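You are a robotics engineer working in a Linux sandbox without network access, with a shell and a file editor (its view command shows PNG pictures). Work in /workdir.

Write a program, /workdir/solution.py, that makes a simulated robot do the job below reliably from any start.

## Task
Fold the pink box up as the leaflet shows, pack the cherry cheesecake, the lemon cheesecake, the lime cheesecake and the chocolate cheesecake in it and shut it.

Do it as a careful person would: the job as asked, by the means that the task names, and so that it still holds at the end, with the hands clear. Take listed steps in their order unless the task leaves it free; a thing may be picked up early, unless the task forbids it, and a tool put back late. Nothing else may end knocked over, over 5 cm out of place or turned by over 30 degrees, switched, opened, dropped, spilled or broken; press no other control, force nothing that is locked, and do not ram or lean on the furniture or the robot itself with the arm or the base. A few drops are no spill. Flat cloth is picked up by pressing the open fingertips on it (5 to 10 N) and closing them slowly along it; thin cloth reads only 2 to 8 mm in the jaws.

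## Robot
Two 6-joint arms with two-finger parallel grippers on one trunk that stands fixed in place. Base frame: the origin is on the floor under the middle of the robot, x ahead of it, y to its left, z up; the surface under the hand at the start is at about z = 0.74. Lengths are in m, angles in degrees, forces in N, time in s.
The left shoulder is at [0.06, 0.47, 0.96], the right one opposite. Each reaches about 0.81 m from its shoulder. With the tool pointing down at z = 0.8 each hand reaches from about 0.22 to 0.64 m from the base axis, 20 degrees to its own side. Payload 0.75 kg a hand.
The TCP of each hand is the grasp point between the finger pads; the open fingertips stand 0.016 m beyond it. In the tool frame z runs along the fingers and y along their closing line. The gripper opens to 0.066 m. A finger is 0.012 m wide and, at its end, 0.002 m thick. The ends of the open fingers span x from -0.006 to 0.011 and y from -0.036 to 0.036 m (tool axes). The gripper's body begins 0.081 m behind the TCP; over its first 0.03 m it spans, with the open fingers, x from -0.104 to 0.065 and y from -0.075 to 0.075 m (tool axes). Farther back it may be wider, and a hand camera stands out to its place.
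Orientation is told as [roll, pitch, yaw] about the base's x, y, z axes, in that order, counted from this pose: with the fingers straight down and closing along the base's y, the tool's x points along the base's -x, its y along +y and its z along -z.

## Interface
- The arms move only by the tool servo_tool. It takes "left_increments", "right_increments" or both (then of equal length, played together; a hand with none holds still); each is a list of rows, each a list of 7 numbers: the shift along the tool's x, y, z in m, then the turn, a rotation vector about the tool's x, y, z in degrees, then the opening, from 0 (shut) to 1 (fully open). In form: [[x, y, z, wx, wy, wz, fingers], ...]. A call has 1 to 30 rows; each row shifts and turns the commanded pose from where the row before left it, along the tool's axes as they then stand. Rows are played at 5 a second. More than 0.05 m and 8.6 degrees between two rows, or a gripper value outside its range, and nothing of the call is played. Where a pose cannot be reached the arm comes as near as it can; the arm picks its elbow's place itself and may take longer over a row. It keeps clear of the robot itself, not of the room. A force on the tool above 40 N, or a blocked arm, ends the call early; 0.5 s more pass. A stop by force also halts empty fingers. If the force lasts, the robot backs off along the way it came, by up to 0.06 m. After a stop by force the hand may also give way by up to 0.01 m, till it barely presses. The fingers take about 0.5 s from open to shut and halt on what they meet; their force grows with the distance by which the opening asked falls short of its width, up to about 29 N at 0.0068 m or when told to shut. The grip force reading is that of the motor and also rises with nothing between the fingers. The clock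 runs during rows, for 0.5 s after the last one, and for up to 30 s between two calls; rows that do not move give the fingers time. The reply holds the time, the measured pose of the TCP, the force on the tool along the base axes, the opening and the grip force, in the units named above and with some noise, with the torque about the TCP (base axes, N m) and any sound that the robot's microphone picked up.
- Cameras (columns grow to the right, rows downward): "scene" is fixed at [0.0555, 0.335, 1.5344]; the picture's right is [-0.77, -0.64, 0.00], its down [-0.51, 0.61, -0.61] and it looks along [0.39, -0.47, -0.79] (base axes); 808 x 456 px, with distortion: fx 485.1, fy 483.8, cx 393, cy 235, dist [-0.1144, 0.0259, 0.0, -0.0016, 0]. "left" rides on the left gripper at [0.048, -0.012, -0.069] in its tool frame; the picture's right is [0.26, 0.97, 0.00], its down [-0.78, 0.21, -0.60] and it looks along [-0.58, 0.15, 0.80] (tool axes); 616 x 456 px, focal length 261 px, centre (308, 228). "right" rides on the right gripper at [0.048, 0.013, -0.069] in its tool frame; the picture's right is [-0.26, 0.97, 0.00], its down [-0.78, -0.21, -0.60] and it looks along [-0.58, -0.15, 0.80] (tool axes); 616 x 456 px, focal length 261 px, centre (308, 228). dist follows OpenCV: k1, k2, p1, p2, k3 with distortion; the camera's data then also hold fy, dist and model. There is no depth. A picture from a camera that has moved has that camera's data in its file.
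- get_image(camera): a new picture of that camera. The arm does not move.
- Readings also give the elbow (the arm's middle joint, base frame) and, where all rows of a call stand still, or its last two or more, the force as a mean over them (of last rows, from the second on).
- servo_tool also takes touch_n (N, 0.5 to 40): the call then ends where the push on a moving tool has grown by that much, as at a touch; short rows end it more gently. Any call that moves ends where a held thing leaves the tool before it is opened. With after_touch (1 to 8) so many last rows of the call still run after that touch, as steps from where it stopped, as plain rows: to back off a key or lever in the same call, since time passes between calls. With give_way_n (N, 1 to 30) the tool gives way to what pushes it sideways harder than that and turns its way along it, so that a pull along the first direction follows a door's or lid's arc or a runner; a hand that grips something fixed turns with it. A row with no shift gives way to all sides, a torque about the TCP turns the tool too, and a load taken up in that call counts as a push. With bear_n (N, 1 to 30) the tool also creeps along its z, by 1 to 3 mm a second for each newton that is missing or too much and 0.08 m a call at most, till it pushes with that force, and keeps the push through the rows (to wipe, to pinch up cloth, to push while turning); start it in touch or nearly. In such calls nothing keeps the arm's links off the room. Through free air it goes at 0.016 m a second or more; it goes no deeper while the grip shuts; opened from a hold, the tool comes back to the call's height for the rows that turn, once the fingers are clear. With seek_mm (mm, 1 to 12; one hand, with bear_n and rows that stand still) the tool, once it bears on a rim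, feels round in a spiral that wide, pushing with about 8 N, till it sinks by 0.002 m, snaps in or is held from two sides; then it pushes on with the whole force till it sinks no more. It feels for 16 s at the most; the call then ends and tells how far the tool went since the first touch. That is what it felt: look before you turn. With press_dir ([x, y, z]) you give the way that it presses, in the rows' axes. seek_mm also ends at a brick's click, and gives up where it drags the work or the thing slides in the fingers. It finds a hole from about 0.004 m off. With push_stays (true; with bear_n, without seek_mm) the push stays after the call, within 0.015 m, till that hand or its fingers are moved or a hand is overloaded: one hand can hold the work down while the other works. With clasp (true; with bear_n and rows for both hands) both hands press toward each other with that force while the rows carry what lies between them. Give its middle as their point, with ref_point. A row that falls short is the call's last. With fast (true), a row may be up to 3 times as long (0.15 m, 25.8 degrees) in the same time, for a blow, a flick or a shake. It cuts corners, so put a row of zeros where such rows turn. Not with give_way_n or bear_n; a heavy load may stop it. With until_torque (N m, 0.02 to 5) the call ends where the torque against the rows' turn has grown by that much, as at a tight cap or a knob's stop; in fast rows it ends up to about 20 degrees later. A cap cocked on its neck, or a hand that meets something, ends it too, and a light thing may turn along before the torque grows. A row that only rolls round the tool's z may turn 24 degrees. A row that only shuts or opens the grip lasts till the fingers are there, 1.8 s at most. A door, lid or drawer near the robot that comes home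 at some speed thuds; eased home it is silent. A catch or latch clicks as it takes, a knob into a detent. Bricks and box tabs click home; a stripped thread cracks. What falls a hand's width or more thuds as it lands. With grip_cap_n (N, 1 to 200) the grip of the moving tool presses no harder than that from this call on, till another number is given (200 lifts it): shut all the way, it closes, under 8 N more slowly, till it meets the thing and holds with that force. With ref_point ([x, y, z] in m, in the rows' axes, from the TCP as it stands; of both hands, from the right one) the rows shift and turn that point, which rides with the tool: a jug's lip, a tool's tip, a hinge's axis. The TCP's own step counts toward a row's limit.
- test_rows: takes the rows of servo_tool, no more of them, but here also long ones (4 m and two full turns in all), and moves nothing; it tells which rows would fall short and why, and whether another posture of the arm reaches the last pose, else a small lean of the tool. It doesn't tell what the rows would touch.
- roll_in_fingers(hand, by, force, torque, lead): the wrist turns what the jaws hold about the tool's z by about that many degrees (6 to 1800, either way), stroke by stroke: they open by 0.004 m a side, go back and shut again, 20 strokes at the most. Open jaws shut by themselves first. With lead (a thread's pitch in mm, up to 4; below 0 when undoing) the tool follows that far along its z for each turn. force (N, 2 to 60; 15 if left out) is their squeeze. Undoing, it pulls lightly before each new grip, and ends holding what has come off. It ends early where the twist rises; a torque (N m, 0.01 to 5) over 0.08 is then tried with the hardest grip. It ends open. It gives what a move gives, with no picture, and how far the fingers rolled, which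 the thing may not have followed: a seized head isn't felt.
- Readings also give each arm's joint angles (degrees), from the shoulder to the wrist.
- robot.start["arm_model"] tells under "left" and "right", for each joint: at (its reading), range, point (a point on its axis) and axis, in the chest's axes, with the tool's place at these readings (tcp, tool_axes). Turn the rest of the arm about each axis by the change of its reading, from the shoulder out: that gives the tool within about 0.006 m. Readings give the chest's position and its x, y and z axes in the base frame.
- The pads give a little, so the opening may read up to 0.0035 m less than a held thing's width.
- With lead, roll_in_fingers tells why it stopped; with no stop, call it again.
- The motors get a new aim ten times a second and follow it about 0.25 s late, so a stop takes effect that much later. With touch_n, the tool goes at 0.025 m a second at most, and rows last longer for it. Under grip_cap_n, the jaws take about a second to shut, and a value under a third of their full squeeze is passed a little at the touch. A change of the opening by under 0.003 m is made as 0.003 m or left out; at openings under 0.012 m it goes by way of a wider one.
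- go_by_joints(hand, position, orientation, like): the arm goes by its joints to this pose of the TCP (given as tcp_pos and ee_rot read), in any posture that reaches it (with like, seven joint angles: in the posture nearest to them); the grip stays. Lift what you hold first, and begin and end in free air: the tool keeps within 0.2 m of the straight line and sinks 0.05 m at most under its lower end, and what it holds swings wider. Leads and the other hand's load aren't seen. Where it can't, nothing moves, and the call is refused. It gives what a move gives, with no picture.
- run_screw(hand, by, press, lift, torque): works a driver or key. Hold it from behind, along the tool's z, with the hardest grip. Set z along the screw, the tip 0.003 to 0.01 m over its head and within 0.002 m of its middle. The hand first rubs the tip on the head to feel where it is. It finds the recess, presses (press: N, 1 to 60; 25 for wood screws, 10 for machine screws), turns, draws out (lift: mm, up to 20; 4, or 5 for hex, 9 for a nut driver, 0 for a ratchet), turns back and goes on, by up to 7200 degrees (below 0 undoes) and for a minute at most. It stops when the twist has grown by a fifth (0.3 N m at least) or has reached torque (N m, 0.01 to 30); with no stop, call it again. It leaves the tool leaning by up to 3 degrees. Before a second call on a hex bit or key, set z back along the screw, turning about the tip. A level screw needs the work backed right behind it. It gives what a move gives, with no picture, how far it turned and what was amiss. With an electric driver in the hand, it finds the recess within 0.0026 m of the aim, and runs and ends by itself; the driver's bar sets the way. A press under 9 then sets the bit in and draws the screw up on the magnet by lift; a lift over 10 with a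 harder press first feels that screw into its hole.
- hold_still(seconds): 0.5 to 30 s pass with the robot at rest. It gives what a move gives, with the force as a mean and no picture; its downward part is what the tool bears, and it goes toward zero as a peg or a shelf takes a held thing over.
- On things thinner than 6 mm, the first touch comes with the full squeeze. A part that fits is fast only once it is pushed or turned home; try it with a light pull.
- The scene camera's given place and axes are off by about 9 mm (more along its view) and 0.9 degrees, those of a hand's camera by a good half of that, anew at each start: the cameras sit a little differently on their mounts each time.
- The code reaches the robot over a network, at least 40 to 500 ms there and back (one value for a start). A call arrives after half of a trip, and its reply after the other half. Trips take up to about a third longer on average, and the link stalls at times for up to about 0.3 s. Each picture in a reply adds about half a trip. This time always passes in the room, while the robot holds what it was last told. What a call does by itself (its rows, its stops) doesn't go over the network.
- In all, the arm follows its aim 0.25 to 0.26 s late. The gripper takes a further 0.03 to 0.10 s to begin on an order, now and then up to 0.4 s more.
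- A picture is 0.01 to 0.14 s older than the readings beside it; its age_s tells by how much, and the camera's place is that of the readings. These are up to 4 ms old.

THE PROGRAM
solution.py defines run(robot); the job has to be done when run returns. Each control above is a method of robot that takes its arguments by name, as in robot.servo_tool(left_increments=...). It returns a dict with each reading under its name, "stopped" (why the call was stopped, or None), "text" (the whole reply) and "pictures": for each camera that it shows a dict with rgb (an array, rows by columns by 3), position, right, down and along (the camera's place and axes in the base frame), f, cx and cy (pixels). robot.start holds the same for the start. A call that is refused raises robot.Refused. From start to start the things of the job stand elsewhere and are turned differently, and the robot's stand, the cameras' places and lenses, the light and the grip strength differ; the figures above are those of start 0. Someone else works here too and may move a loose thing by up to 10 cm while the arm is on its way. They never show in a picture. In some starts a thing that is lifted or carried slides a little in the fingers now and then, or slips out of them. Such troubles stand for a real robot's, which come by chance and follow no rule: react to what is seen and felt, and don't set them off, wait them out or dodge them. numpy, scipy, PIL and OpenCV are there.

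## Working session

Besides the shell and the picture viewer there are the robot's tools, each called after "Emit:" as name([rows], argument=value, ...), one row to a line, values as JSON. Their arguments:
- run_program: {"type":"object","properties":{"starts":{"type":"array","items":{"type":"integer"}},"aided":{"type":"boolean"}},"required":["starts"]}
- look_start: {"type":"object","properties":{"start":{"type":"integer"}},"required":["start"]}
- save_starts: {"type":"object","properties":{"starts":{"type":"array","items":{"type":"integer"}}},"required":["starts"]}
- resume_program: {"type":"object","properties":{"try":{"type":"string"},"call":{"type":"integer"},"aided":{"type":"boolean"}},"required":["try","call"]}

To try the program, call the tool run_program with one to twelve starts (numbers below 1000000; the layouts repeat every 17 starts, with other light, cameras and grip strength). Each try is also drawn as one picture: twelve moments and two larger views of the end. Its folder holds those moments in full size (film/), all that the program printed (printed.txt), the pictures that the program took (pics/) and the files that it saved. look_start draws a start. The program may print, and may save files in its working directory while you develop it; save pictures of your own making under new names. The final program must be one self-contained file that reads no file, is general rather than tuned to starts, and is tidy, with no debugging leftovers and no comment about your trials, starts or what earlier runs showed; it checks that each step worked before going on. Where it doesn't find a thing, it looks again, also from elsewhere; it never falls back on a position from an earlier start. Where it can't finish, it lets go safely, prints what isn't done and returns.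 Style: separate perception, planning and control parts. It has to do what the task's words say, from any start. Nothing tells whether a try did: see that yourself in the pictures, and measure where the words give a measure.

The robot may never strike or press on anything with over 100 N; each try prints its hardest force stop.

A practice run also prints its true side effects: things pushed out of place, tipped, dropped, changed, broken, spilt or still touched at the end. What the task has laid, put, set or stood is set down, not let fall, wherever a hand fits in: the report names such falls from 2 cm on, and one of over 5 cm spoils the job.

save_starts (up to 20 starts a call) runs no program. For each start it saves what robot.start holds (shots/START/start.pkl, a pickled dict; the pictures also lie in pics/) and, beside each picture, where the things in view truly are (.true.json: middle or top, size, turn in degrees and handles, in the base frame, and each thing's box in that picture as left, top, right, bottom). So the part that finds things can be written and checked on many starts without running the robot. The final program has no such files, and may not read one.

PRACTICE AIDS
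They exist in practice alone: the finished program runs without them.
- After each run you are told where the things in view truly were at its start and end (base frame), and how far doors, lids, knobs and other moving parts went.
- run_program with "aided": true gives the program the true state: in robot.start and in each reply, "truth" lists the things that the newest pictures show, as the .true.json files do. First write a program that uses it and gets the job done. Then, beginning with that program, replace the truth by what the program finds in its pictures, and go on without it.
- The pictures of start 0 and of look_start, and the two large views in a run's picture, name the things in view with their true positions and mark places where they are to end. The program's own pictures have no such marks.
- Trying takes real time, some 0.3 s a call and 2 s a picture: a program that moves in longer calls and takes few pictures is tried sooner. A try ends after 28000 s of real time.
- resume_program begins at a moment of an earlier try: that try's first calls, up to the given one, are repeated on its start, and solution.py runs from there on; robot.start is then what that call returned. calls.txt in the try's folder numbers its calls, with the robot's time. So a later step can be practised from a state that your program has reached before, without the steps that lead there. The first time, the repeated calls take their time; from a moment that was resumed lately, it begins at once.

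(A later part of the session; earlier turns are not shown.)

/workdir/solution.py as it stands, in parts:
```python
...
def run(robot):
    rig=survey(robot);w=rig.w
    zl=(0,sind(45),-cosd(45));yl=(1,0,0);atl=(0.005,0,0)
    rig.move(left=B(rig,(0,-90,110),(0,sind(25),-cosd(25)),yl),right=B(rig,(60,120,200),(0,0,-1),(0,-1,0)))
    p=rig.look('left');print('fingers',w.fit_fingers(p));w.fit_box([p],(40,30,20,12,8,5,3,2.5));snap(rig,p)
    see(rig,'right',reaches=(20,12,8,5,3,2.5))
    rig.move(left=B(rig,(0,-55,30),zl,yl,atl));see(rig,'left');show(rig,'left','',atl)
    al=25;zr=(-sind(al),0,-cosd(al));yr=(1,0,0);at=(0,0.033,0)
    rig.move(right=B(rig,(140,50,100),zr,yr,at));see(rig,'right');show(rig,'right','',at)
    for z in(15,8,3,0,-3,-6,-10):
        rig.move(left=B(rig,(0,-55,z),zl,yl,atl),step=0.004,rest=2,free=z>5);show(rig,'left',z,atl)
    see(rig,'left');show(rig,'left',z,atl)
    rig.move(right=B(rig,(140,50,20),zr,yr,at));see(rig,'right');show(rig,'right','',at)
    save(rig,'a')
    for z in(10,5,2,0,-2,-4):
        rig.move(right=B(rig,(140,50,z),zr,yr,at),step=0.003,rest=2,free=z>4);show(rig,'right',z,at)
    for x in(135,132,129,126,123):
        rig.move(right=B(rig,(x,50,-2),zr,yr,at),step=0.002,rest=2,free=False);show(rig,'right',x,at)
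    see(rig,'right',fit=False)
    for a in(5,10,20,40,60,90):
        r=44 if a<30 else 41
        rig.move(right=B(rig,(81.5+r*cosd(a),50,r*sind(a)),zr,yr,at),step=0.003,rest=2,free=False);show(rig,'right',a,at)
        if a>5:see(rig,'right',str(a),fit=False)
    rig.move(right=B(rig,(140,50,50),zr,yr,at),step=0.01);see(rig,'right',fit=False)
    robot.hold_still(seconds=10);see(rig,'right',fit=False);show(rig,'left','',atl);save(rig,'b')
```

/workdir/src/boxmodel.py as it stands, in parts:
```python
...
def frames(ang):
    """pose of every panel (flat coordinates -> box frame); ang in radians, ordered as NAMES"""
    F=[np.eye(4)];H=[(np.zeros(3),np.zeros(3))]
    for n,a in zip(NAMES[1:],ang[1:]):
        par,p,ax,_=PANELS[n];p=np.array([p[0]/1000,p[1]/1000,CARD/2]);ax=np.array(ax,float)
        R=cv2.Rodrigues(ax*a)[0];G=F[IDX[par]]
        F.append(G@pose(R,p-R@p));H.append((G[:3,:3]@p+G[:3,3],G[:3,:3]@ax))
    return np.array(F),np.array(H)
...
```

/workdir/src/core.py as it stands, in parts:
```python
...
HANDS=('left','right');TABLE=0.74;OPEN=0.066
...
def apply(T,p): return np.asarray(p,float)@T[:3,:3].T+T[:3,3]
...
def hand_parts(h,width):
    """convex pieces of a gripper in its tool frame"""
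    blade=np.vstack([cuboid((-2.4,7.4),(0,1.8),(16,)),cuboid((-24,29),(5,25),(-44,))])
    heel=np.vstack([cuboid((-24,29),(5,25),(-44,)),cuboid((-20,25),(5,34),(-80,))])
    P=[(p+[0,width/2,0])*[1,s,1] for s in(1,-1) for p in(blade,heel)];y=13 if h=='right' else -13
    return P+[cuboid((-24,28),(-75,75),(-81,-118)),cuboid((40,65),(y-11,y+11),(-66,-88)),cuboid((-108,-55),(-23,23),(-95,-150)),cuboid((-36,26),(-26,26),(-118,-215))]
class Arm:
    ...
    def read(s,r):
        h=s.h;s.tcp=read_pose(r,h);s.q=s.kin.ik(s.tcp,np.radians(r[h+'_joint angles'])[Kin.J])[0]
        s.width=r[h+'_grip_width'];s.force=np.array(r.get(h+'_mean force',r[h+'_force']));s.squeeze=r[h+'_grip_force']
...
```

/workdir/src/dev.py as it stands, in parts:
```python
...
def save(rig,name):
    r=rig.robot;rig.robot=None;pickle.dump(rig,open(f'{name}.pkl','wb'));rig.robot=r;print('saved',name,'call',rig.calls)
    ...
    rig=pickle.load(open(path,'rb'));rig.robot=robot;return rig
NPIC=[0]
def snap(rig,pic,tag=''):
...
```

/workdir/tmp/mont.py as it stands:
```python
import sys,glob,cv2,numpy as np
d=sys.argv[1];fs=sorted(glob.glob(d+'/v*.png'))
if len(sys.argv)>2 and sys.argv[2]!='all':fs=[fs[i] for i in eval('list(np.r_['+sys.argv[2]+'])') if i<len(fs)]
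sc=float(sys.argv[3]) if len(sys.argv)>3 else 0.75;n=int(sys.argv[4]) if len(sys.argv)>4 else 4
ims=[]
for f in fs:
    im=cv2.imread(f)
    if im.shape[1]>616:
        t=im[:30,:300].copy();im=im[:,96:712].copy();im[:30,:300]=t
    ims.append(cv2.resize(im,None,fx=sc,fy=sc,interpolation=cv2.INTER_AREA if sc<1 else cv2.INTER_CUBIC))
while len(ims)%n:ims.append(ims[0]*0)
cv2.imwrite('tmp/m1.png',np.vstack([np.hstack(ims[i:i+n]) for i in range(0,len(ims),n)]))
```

Emit:
run_program(starts=[16], aided=true)

```text
start 16: the program ran to its end; ended at 70 s after 44 calls; force stops 0; side effects: cake box is still touched; cake board is still touched; picture: runs/006_start16/film.png
truly, at the start (base frame, m): pink box middle [0.397, -0.145, 0.741], turned -174.0 degrees; cherry cheesecake middle [0.29, 0.126, 0.762], turned -87.0 degrees; pink box inside top [0.397, -0.146, 0.743], turned -174.0 degrees; lemon cheesecake middle [0.37, 0.13, 0.762], turned -37.0 degrees; lime cheesecake middle [0.45, 0.133, 0.762], turned 13.0 degrees; chocolate cheesecake middle [0.529, 0.137, 0.762], turned 63.0 degrees; cake board middle [0.41, 0.132, 0.745], turned -87.0 degrees; pink box right front ear middle [0.281, -0.051, 0.741], turned to -0.0 degrees (shut 90.0, open 0.0); pink box inner wall middle [0.38, 0.014, 0.741], turned to 0.0 degrees (shut 90.0, open 0.0); pink box right side middle [0.292, -0.156, 0.741], turned to -0.0 degrees (shut 90.0, open 0.0); pink box front wall middle [0.386, -0.041, 0.741], turned to -0.0 degrees (shut 90.0, open 0.0); pink box wall top middle [0.383, -0.014, 0.741], turned to -0.0 degrees (shut 90.0, open 0.0); pink box left front ear middle [0.491, -0.029, 0.741], turned to -0.0 degrees (shut 90.0, open 0.0); cheesecloth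 middle [0.697, 0.195, 0.761], its own corners [[0.671, 0.182, 0.742], [0.653, 0.29, 0.765], [0.717, 0.218, 0.806], [0.768, 0.074, 0.741]], 23% lying open; pink box right back ear middle [0.303, -0.258, 0.741], turned to 0.0 degrees (shut 90.0, open 0.0); pink box back wall middle [0.408, -0.248, 0.741], turned to -0.0 degrees (shut 90.0, open 0.0)
truly, at the end (base frame, m): pink box middle [0.398, -0.145, 0.741], turned -174.0 degrees; cherry cheesecake middle [0.29, 0.126, 0.762], turned -87.0 degrees; pink box inside top [0.398, -0.147, 0.743], turned -174.0 degrees; lemon cheesecake middle [0.37, 0.13, 0.762], turned -37.0 degrees; lime cheesecake middle [0.45, 0.133, 0.762], turned 13.0 degrees; chocolate cheesecake middle [0.529, 0.137, 0.762], turned 63.0 degrees; pink box front wall middle [0.387, -0.042, 0.741], turned to 0.0 degrees (shut 90.0, open 0.0); pink box wall top middle [0.384, -0.014, 0.742], turned to -0.0 degrees (shut 90.0, open 0.0); pink box inner wall middle [0.381, 0.013, 0.742], turned to -0.0 degrees (shut 90.0, open 0.0); pink box left front ear middle [0.492, -0.03, 0.742], turned to 0.0 degrees (shut 90.0, open 0.0); pink box right side middle [0.292, -0.157, 0.741], turned to 0.0 degrees (shut 90.0, open 0.0); pink box right back ear middle [0.303, -0.259, 0.742], turned to 0.0 degrees (shut 90.0, open 0.0); pink box left side middle [0.503, -0.134, 0.741], turned to 0.0 degrees (shut 90.0, open 0.0); pink box right front ear middle [0.281, -0.052, 0.742], turned to 0.0 degrees (shut 90.0, open 0.0); pink box back wall middle [0.409, -0.249, 0.741], turned to 0.0 degrees (shut 90.0, open 0.0); pink box right lid wing middle [0.324, -0.36, 0.741], turned to 0.0 degrees (shut 90.0, open 0.0)
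truly, parts that move: pink box right front ear turns from 90 (shut) to 0 (open) degrees: -0 at the start, -0 to -0 on the way, 0 at the end; pink box inner wall turns from 90 (shut) to 0 (open) degrees: 0 at the start, 0 to 0 on the way, -0 at the end; pink box right side turns from 90 (shut) to 0 (open) degrees: -0 at the start, -0 to -0 on the way, 0 at the end; pink box front wall turns from 90 (shut) to 0 (open) degrees: -0 at the start, -0 to -0 on the way, 0 at the end; pink box wall top turns from 90 (shut) to 0 (open) degrees: -0 at the start, -0 to -0 on the way, -0 at the end; pink box left front ear turns from 90 (shut) to 0 (open) degrees: -0 at the start, -0 to -0 on the way, 0 at the end; pink box right back ear turns from 90 (shut) to 0 (open) degrees: 0 at the start, 0 to 0 on the way, 0 at the end; pink box back wall turns from 90 (shut) to 0 (open) degrees: -0 at the start, -0 to -0 on the way, 0 at the end
w 66.1
   -10 left tip [ -8.1 -46.   11.9] err [-8.   9.1 21.7] F [ 1.4 -3.1 13.8] w 66.1
4  left (43, 43) est [0.4011, -0.1441] 185.6 {} | true box [0.398, -0.145, 0.741] -174.0 tilt 0 {}
   -10 left tip [ -7.7 -46.7  11.6] err [-8.   8.9 21.5] F [ 1.4 -3.1 13.8] w 66.1
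5  right (118, 145) est [0.4018, -0.1437] 185.7 {} | true box [0.398, -0.145, 0.741] -174.0 tilt 0 {}
    right tip [141.4  45.4  21.8] err [ 0.8 -4.9  2. ] F [-1.  -0.6  1.9] w 66.1
saved a call 17
   10 right tip [143.   47.3  19.5] err [ 2.9 -2.8  9.4] F [ 0.1 -0.7  1.5] w 66.1
   5 right tip [141.8  47.3  19.4] err [ 1.8 -2.8 14.5] F [-0.3 -0.1  1.5] w 66.1
   2 right tip [142.   47.6  19.2] err [ 2.1 -2.6 17.3] F [-0.5 -0.4  1.5] w 66.1
   0 right tip [142.2  47.9  19. ] err [ 2.2 -2.3 19.1] F [-0.1 -0.2  1.6] w 66.1
   -2 right tip [142.6  48.   18.8] err [ 2.6 -2.2 20.9] F [0.1 0.1 1.1] w 66.1
   -4 right tip [142.7  48.2  18.7] err [ 2.7 -2.  22.7] F [-0.1  0.1  1.3] w 66.1
   135 right tip [140.7  49.9  19.1] err [ 5.6 -0.5 20.9] F [ 1.4  2.1 -0.6] w 66.1
   132 right tip [136.7  49.5  19.1] err [ 4.6 -0.7 20.9] F [2.5 3.3 1.8] w 66.1
   129 right tip [134.9  50.2  19.3] err [ 5.9 -0.  21.1] F [2.4 2.6 1.2] w 66.1
   126 right tip [132.2  50.   19. ] err [ 6.1 -0.2 20.9] F [2.4 3.2 1.8] w 66.1
   123 right tip [129.2  50.8  18.6] err [ 6.2  0.7 20.5] F [3.  3.1 1.7] w 66.1
6  right None  | true box [0.398, -0.145, 0.741] -174.0 tilt 0 {}
   5 right tip [131.5  52.1  23.6] err [ 6.1  1.8 19.6] F [-2.8 -3.  -2.9] w 66.1
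   10 right tip [133.3  53.4  27. ] err [ 8.3  2.9 19. ] F [-0.5 -1.6 -3.3] w 66.1
7 10 right None  | true box [0.398, -0.145, 0.741] -174.0 tilt 0 {}
   20 right tip [127.7  51.7  35. ] err [ 4.8  1.5 19.9] F [ 0.4  0.8 -2.7] w 66.1
8 20 right None  | true box [0.398, -0.145, 0.741] -174.0 tilt 0 {}
   40 right tip [118.1  50.9  46.1] err [ 5.2  0.6 19.6] F [ 0.8  0.8 -3.4] w 66.1
9 40 right None  | true box [0.398, -0.145, 0.741] -174.0 tilt 0 {}
   60 right tip [106.7  51.1  55. ] err [ 4.7  0.8 19.4] F [ 0.5  0.5 -2.6] w 66.1
10 60 right None  | true box [0.398, -0.145, 0.741] -174.0 tilt 0 {}
   90 right tip [88.1 49.8 62. ] err [ 6.6 -0.4 20.8] F [3.2 3.7 0.7] w 66.1
11 90 right None  | true box [0.398, -0.145, 0.741] -174.0 tilt 0 {}
12  right None  | true box [0.398, -0.145, 0.741] -174.0 tilt 0 {}
13  right None  | true box [0.398, -0.145, 0.741] -174.0 tilt 0 {}
    left tip [ -8.6 -45.3  11.8] err [-9.4 10.  21.6] F [ 0.5 -1.1 14.3] w 66.1
saved b call 43
```

```bash
cd /workdir; cat >> src/core.py <<'E'
from scipy.spatial import ConvexHull
import functools
@functools.lru_cache(maxsize=200)
def hand_shape(h,mm):
    """points along a gripper's edges, which piece each is on, and the pieces' faces"""
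    pts=[];who=[];faces=[]
    for i,p in enumerate(hand_parts(h,mm/1000)):
        H=ConvexHull(p);faces.append(np.unique(H.equations.round(6),axis=0))
        for a,b in {tuple(sorted(e)) for t in H.simplices for e in((t[0],t[1]),(t[1],t[2]),(t[0],t[2]))}:
            e=np.linspace(p[a],p[b],int(np.linalg.norm(p[a]-p[b])/(0.008 if i in(0,2) else 0.015))+2);pts.append(e);who+=[i]*len(e)
    pts,k=np.unique(np.vstack(pts).round(5),axis=0,return_index=True)
    return pts,np.array(who)[k],faces
def box_gap(X,lo,hi):
    d=np.maximum(np.array(lo)-X,X-np.array(hi));return np.linalg.norm(np.maximum(d,0),axis=1)+np.minimum(d.max(1),0)
def hand_gap(X,h,T,width):
    Y=apply(inv(T),X);return np.min([(Y@f[:,:3].T+f[:,3]).max(1) for f in hand_shape(h,round(width*1000))[2]],0)
def card_gap(X,F):
    """distance of the points from each panel"""
    g=np.full((len(NAMES),len(X)),np.inf)
    for i,N,c,_ in PIECES:g[i]=np.minimum(g[i],(apply(inv(F[i]),X)@N.T-c).max(1))
    return g
def gaps(rig,h,T,width=None):
    a=rig.arms[h];pts,who,_=hand_shape(h,round((a.width if width is None else width)*1000));X=apply(T,pts);o='left' if h=='right' else 'right'
    body=(who!=0)&(who!=2);cg=card_gap(apply(inv(rig.w.box),X[body]),frames(rig.w.ang)[0]).min(1)
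    return dict(table=round(1e3*(X[body,2].min()-TABLE)),plat=round(1e3*box_gap(X,(-.3,-.6,0),(0.18,.6,.833)).min()),other=round(1e3*hand_gap(X,o,rig.goal[o],rig.arms[o].width).min()),card=(round(1e3*cg.min()),NAMES[cg.argmin()]))
E
python3 - <<'E'
s=open('solution.py').read()
s=s.replace("yl=(1,0,0)","yl=(-1,0,0)").replace("al=25","al=10").replace("(140,50,","(140,40,").replace("(x,50,","(x,40,").replace(",50,r*",",40,r*")
s=s.replace("    save(rig,'a')","    save(rig,'a');print([gaps(rig,h,rig.goal[h]) for h in HANDS])")
open('solution.py','w').write(s)
s=open('src/dev.py').read()
s=s.replace("NPIC=[0]","""class Tee:
    def __init__(s):s.f=open('out.txt','w')
    def write(s,t):s.f.write(t);s.f.flush()
    def flush(s):pass
if '/runs/' in os.getcwd():sys.stdout=Tee()
NPIC=[0]""")
open('src/dev.py','w').write(s)
E
cat > o.sh <<'E'
#!/bin/bash
d=$(ls -d /workdir/runs/* | tail -1); cd /workdir; cut -c1-${W:-210} $d/out.txt; [ -n "$1" ] && python3 tmp/mont.py $d "$@"; true
E
chmod +x o.sh
```

```text
(no output)
```

Emit:
run_program(starts=[16], aided=true)

```text
start 16: the program ran to its end; ended at 69 s after 44 calls; force stops 1, the hardest at 40 N; side effects: cake box is still touched; picture: runs/007_start16/film.png
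truly, at the start (base frame, m): pink box middle [0.397, -0.145, 0.741], turned -174.0 degrees; cherry cheesecake middle [0.29, 0.126, 0.762], turned -87.0 degrees; pink box inside top [0.397, -0.146, 0.743], turned -174.0 degrees; lemon cheesecake middle [0.37, 0.13, 0.762], turned -37.0 degrees; lime cheesecake middle [0.45, 0.133, 0.762], turned 13.0 degrees; chocolate cheesecake middle [0.529, 0.137, 0.762], turned 63.0 degrees; cake board middle [0.41, 0.132, 0.745], turned -87.0 degrees; pink box right front ear middle [0.281, -0.051, 0.741], turned to -0.0 degrees (shut 90.0, open 0.0); pink box inner wall middle [0.38, 0.014, 0.741], turned to 0.0 degrees (shut 90.0, open 0.0); pink box right side middle [0.292, -0.156, 0.741], turned to -0.0 degrees (shut 90.0, open 0.0); pink box front wall middle [0.386, -0.041, 0.741], turned to -0.0 degrees (shut 90.0, open 0.0); pink box wall top middle [0.383, -0.014, 0.741], turned to -0.0 degrees (shut 90.0, open 0.0); pink box left front ear middle [0.491, -0.029, 0.741], turned to -0.0 degrees (shut 90.0, open 0.0); cheesecloth middle [0.697, 0.195, 0.761], its own corners [[0.671, 0.182, 0.742], [0.653, 0.29, 0.765], [0.717, 0.218, 0.806], [0.768, 0.074, 0.741]], 23% lying open; pink box right back ear middle [0.303, -0.258, 0.741], turned to 0.0 degrees (shut 90.0, open 0.0); pink box back wall middle [0.408, -0.248, 0.741], turned to -0.0 degrees (shut 90.0, open 0.0)
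truly, at the end (base frame, m): pink box middle [0.398, -0.146, 0.741], turned -174.0 degrees; cherry cheesecake middle [0.29, 0.126, 0.762], turned -87.0 degrees; pink box inside top [0.398, -0.148, 0.743], turned -174.0 degrees; lemon cheesecake middle [0.37, 0.13, 0.762], turned -37.0 degrees; lime cheesecake middle [0.45, 0.133, 0.762], turned 13.0 degrees; chocolate cheesecake middle [0.529, 0.137, 0.762], turned 63.0 degrees; pink box front wall middle [0.387, -0.043, 0.742], turned to 0.0 degrees (shut 90.0, open 0.0); pink box wall top middle [0.384, -0.015, 0.742], turned to -0.0 degrees (shut 90.0, open 0.0); pink box right side middle [0.292, -0.158, 0.742], turned to 0.0 degrees (shut 90.0, open 0.0); pink box right back ear middle [0.304, -0.26, 0.742], turned to 0.0 degrees (shut 90.0, open 0.0); pink box inner wall middle [0.381, 0.012, 0.742], turned to -0.0 degrees (shut 90.0, open 0.0); pink box left front ear middle [0.492, -0.031, 0.742], turned to 0.0 degrees (shut 90.0, open 0.0); pink box left side middle [0.504, -0.135, 0.741], turned to 0.0 degrees (shut 90.0, open 0.0); pink box right front ear middle [0.282, -0.053, 0.742], turned to 0.0 degrees (shut 90.0, open 0.0); pink box back wall middle [0.409, -0.25, 0.741], turned to 0.0 degrees (shut 90.0, open 0.0); pink box left back ear middle [0.514, -0.238, 0.742], turned to 0.0 degrees (shut 90.0, open 0.0)
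truly, parts that move: pink box right front ear turns from 90 (shut) to 0 (open) degrees: -0 at the start, -0 to -0 on the way, 0 at the end; pink box inner wall turns from 90 (shut) to 0 (open) degrees: 0 at the start, 0 to 0 on the way, -0 at the end; pink box right side turns from 90 (shut) to 0 (open) degrees: -0 at the start, -0 to -0 on the way, 0 at the end; pink box front wall turns from 90 (shut) to 0 (open) degrees: -0 at the start, -0 to -0 on the way, 0 at the end; pink box wall top turns from 90 (shut) to 0 (open) degrees: -0 at the start, -0 to -0 on the way, -0 at the end; pink box left front ear turns from 90 (shut) to 0 (open) degrees: -0 at the start, -0 to -0 on the way, 0 at the end; pink box right back ear turns from 90 (shut) to 0 (open) degrees: 0 at the start, 0 to 0 on the way, 0 at the end; pink box back wall turns from 90 (shut) to 0 (open) degrees: -0 at the start, -0 to -0 on the way, 0 at the end
```

```bash
cd /workdir; ./o.sh 2,4:13 0.6 5 | tail -n +8
```

```text
3  right (148, 174) est [0.4009, -0.1456] 185.5 {} | true box [0.397, -0.145, 0.741] -174.0 tilt 0 {}
    right tip [138.6  39.1 100. ] err [-1.  -0.9  0.2] F [-1.1 -1.5  2. ] w 66.1
   15 left tip [ -1.1 -55.   15.7] err [-1.1 -0.   0.7] F [ 2.3 -4.4  2.3] w 66.1
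   8 left tip [ -0.9 -55.3   8.6] err [-0.9 -0.3  0.6] F [ 2.8 -4.4  2.5] w 66.1
   3 left tip [ -1.8 -54.1   3.9] err [-1.7  0.9  0.9] F [ 2.8 -4.9  3.9] w 66.1
   0 left tip [ -2.1 -53.3   4. ] err [-2.1  1.6  4. ] F [ 2.2 -3.9  4.6] w 66.1
   -3 left tip [ -3.2 -51.1   4.1] err [-3.2  3.9  7.2] F [ 2.5 -4.   6.6] w 66.1
   -6 left tip [ -3.5 -50.5   4. ] err [-3.5  4.4 10.1] F [ 2.5 -3.9  7.5] w 66.1
   -10 left tip [ -4.6 -48.1   3.9] err [-4.6  6.8 14. ] F [ 2.  -3.2  9.5] w 66.1
4  left (101, 121) est [0.4008, -0.1455] 185.6 {} | true box [0.398, -0.146, 0.741] -174.0 tilt 0 {}
   -10 left tip [ -4.8 -48.7   3.2] err [-4.6  6.2 13.3] F [ 1.9 -3.2  9.5] w 66.1
5  right (81, 107) est [0.4002, -0.146] 185.5 {} | true box [0.398, -0.146, 0.741] -174.0 tilt 0 {}
    right tip [142.9  35.6  20.4] err [ 3.5 -4.1  0.5] F [-0.9 -0.5  2.2] w 66.1
saved a call 17
[{'table': 7, 'plat': 130, 'other': 46, 'card': (4, 'inner')}, {'table': 75, 'plat': 29, 'other': 49, 'card': (72, 'bearR')}]
   10 right tip [142.3  40.3  11.1] err [2.3 0.3 1. ] F [-0.4 -0.5  1.6] w 66.1
   5 right tip [142.1  41.8   5. ] err [ 2.1  1.7 -0.2] F [0.5 0.1 2.1] w 66.1
   2 right tip [141.3  41.4   1.7] err [ 1.3  1.2 -0.4] F [ 0.4 -0.   2.1] w 66.1
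   0 right tip [141.1  41.4   1.4] err [1.1 1.3 1.3] F [ 3.9  3.1 10.9] w 66.1
   -2 right tip [141.   41.4   1.4] err [1.  1.2 3.3] F [ 7.8  6.  19.9] w 66.1
   -4 right tip [140.9  41.4   1.3] err [0.9 1.2 5.3] F [ 7.7  5.  24.4] w 66.1
   135 right tip [140.8  41.3   1.3] err [5.7 0.4 3. ] F [16.7 10.1 21.5] w 66.1
   132 right tip [140.7  41.2   1.2] err [8.6 0.3 2.8] F [20.7 12.1 25.8] w 66.1
   129 right tip [140.6  41.3   1.2] err [11.5  0.3  2.7] F [25.5 11.2 28.2] w 66.1
  ! 39.5 stopped in row 4 (right hand): the force on the tool passed its limit at 40 N (the readings are from after the stop); the commanded pose is now the measured one ['stops so far: 1, the hardest at 40 N',
   126 right tip [140.9  41.3   1.4] err [14.8  0.2  2.8] F [25.8 12.2 27.1] w 66.1
  ! 41.0 None ['stops so far: 1, the hardest at 40 N']
   123 right tip [141.   41.2   1.5] err [17.9  0.1  2.9] F [5.8 2.  6.5] w 66.1
6  right None  | true box [0.398, -0.146, 0.741] -174.0 tilt 0 {}
  ! 43.1 None ['stops so far: 1, the hardest at 40 N']
   5 right tip [141.4  42.6   8. ] err [16.   1.5  3.7] F [-2.7 -2.9 -2.9] w 66.1
  ! 44.6 None ['stops so far: 1, the hardest at 40 N']
   10 right tip [143.5  44.5  12.1] err [18.6  3.4  3.6] F [ 0.6  0.4 -3.3] w 66.1
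7 10 right None  | true box [0.398, -0.146, 0.741] -174.0 tilt 0 {}
  ! 46.7 None ['stops so far: 1, the hardest at 40 N']
   20 right tip [137.8  41.2  20.2] err [14.9  0.3  4.5] F [ 0.7  0.  -2.9] w 66.1
8 20 right None  | true box [0.398, -0.146, 0.741] -174.0 tilt 0 {}
  ! 49.3 None ['stops so far: 1, the hardest at 40 N']
   40 right tip [128.8  40.5  30.3] err [15.8 -0.5  3.3] F [ 0.8  1.  -3.3] w 66.1
9 40 right None  | true box [0.398, -0.146, 0.741] -174.0 tilt 0 {}
  ! 51.7 None ['stops so far: 1, the hardest at 40 N']
   60 right tip [117.1  39.8  39.9] err [15.  -1.3  3.7] F [ 1.2  0.5 -3.4] w 66.1
10 60 right None  | true box [0.398, -0.146, 0.741] -174.0 tilt 0 {}
  ! 54.7 None ['stops so far: 1, the hardest at 40 N']
   90 right tip [98.5 37.8 44.8] err [16.9 -3.1  3.1] F [3.8 3.3 0.6] w 66.1
11 90 right None  | true box [0.398, -0.146, 0.741] -174.0 tilt 0 {}
  ! 57.2 None ['stops so far: 1, the hardest at 40 N']
12  right None  | true box [0.398, -0.146, 0.741] -174.0 tilt 0 {}
13  right None  | true box [0.398, -0.146, 0.741] -174.0 tilt 0 {}
    left tip [ -5.9 -47.9   3.5] err [-5.2  7.4 13.5] F [0.4 0.1 1.1] w 66.1
saved b call 43
```

View /workdir/tmp/m1.png

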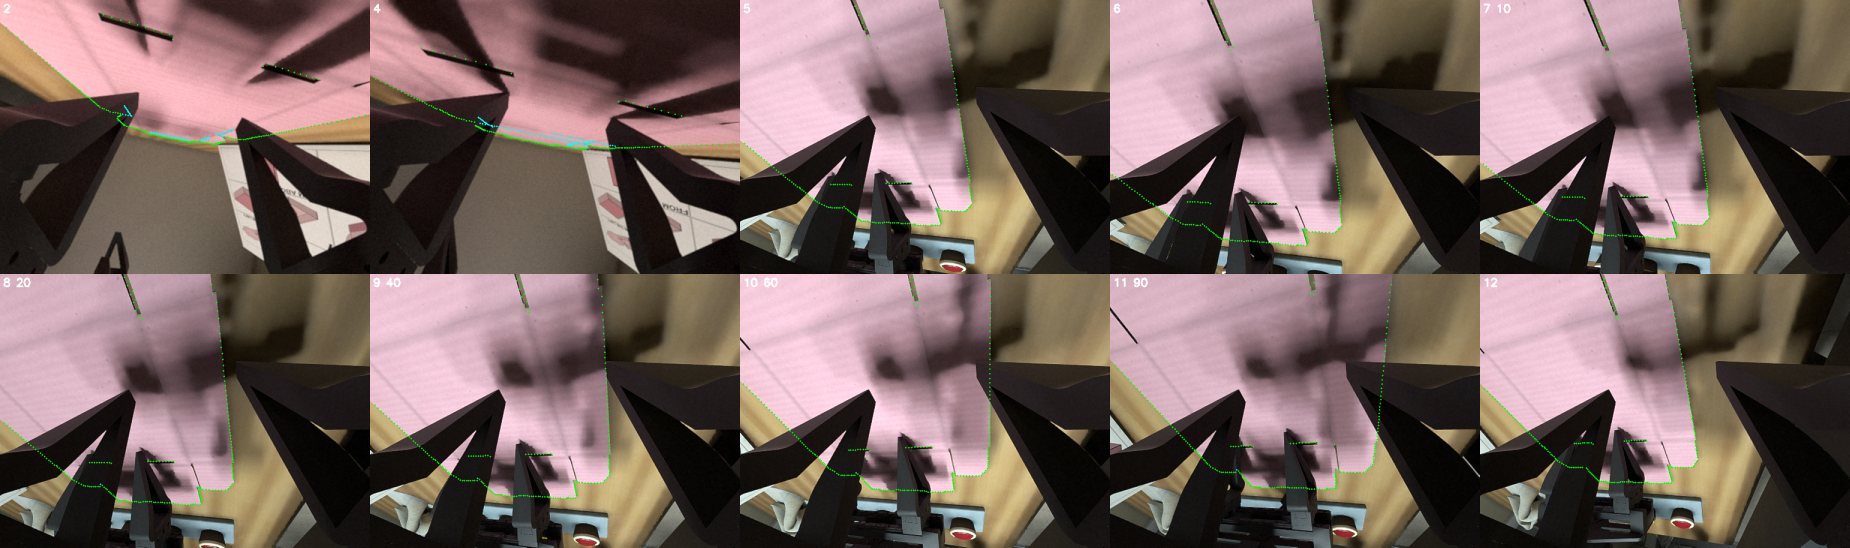

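```bash
cd /workdir; ls; ls src runs; wc -l src/*.py; cat solution.py; cat o.sh
```

```text
o.sh
pics
runs
shots
solution.py
src
start0
tmp
runs:
002_start0
003_start0
003_start16
004_start16
005_start16
006_start16
007_start16

src:
__pycache__
base.py
boxmodel.py
core.py
dev.py
exp1.py
   38 src/base.py
  144 src/boxmodel.py
  221 src/core.py
   37 src/dev.py
   25 src/exp1.py
  465 total
import sys;sys.path.insert(0,'/workdir/src')
from dev import *
def run(robot):
    rig=survey(robot);w=rig.w
    zl=(0,sind(45),-cosd(45));yl=(-1,0,0);atl=(0.005,0,0)
    rig.move(left=B(rig,(0,-90,110),(0,sind(25),-cosd(25)),yl),right=B(rig,(60,120,200),(0,0,-1),(0,-1,0)))
    p=rig.look('left');print('fingers',w.fit_fingers(p));w.fit_box([p],(40,30,20,12,8,5,3,2.5));snap(rig,p)
    see(rig,'right',reaches=(20,12,8,5,3,2.5))
    rig.move(left=B(rig,(0,-55,30),zl,yl,atl));see(rig,'left');show(rig,'left','',atl)
    al=10;zr=(-sind(al),0,-cosd(al));yr=(1,0,0);at=(0,0.033,0)
    rig.move(right=B(rig,(140,40,100),zr,yr,at));see(rig,'right');show(rig,'right','',at)
    for z in(15,8,3,0,-3,-6,-10):
        rig.move(left=B(rig,(0,-55,z),zl,yl,atl),step=0.004,rest=2,free=z>5);show(rig,'left',z,atl)
    see(rig,'left');show(rig,'left',z,atl)
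    rig.move(right=B(rig,(140,40,20),zr,yr,at));see(rig,'right');show(rig,'right','',at)
    save(rig,'a');print([gaps(rig,h,rig.goal[h]) for h in HANDS])
    for z in(10,5,2,0,-2,-4):
        rig.move(right=B(rig,(140,40,z),zr,yr,at),step=0.003,rest=2,free=z>4);show(rig,'right',z,at)
    for x in(135,132,129,126,123):
        rig.move(right=B(rig,(x,40,-2),zr,yr,at),step=0.002,rest=2,free=False);show(rig,'right',x,at)
    see(rig,'right',fit=False)
    for a in(5,10,20,40,60,90):
        r=44 if a<30 else 41
        rig.move(right=B(rig,(81.5+r*cosd(a),40,r*sind(a)),zr,yr,at),step=0.003,rest=2,free=False);show(rig,'right',a,at)
        if a>5:see(rig,'right',str(a),fit=False)
    rig.move(right=B(rig,(140,40,50),zr,yr,at),step=0.01);see(rig,'right',fit=False)
    robot.hold_still(seconds=10);see(rig,'right',fit=False);show(rig,'left','',atl);save(rig,'b')
#!/bin/bash
d=$(ls -d /workdir/runs/* | tail -1); cd /workdir; cut -c1-${W:-210} $d/out.txt; [ -n "$1" ] && python3 tmp/mont.py $d "$@"; true
```

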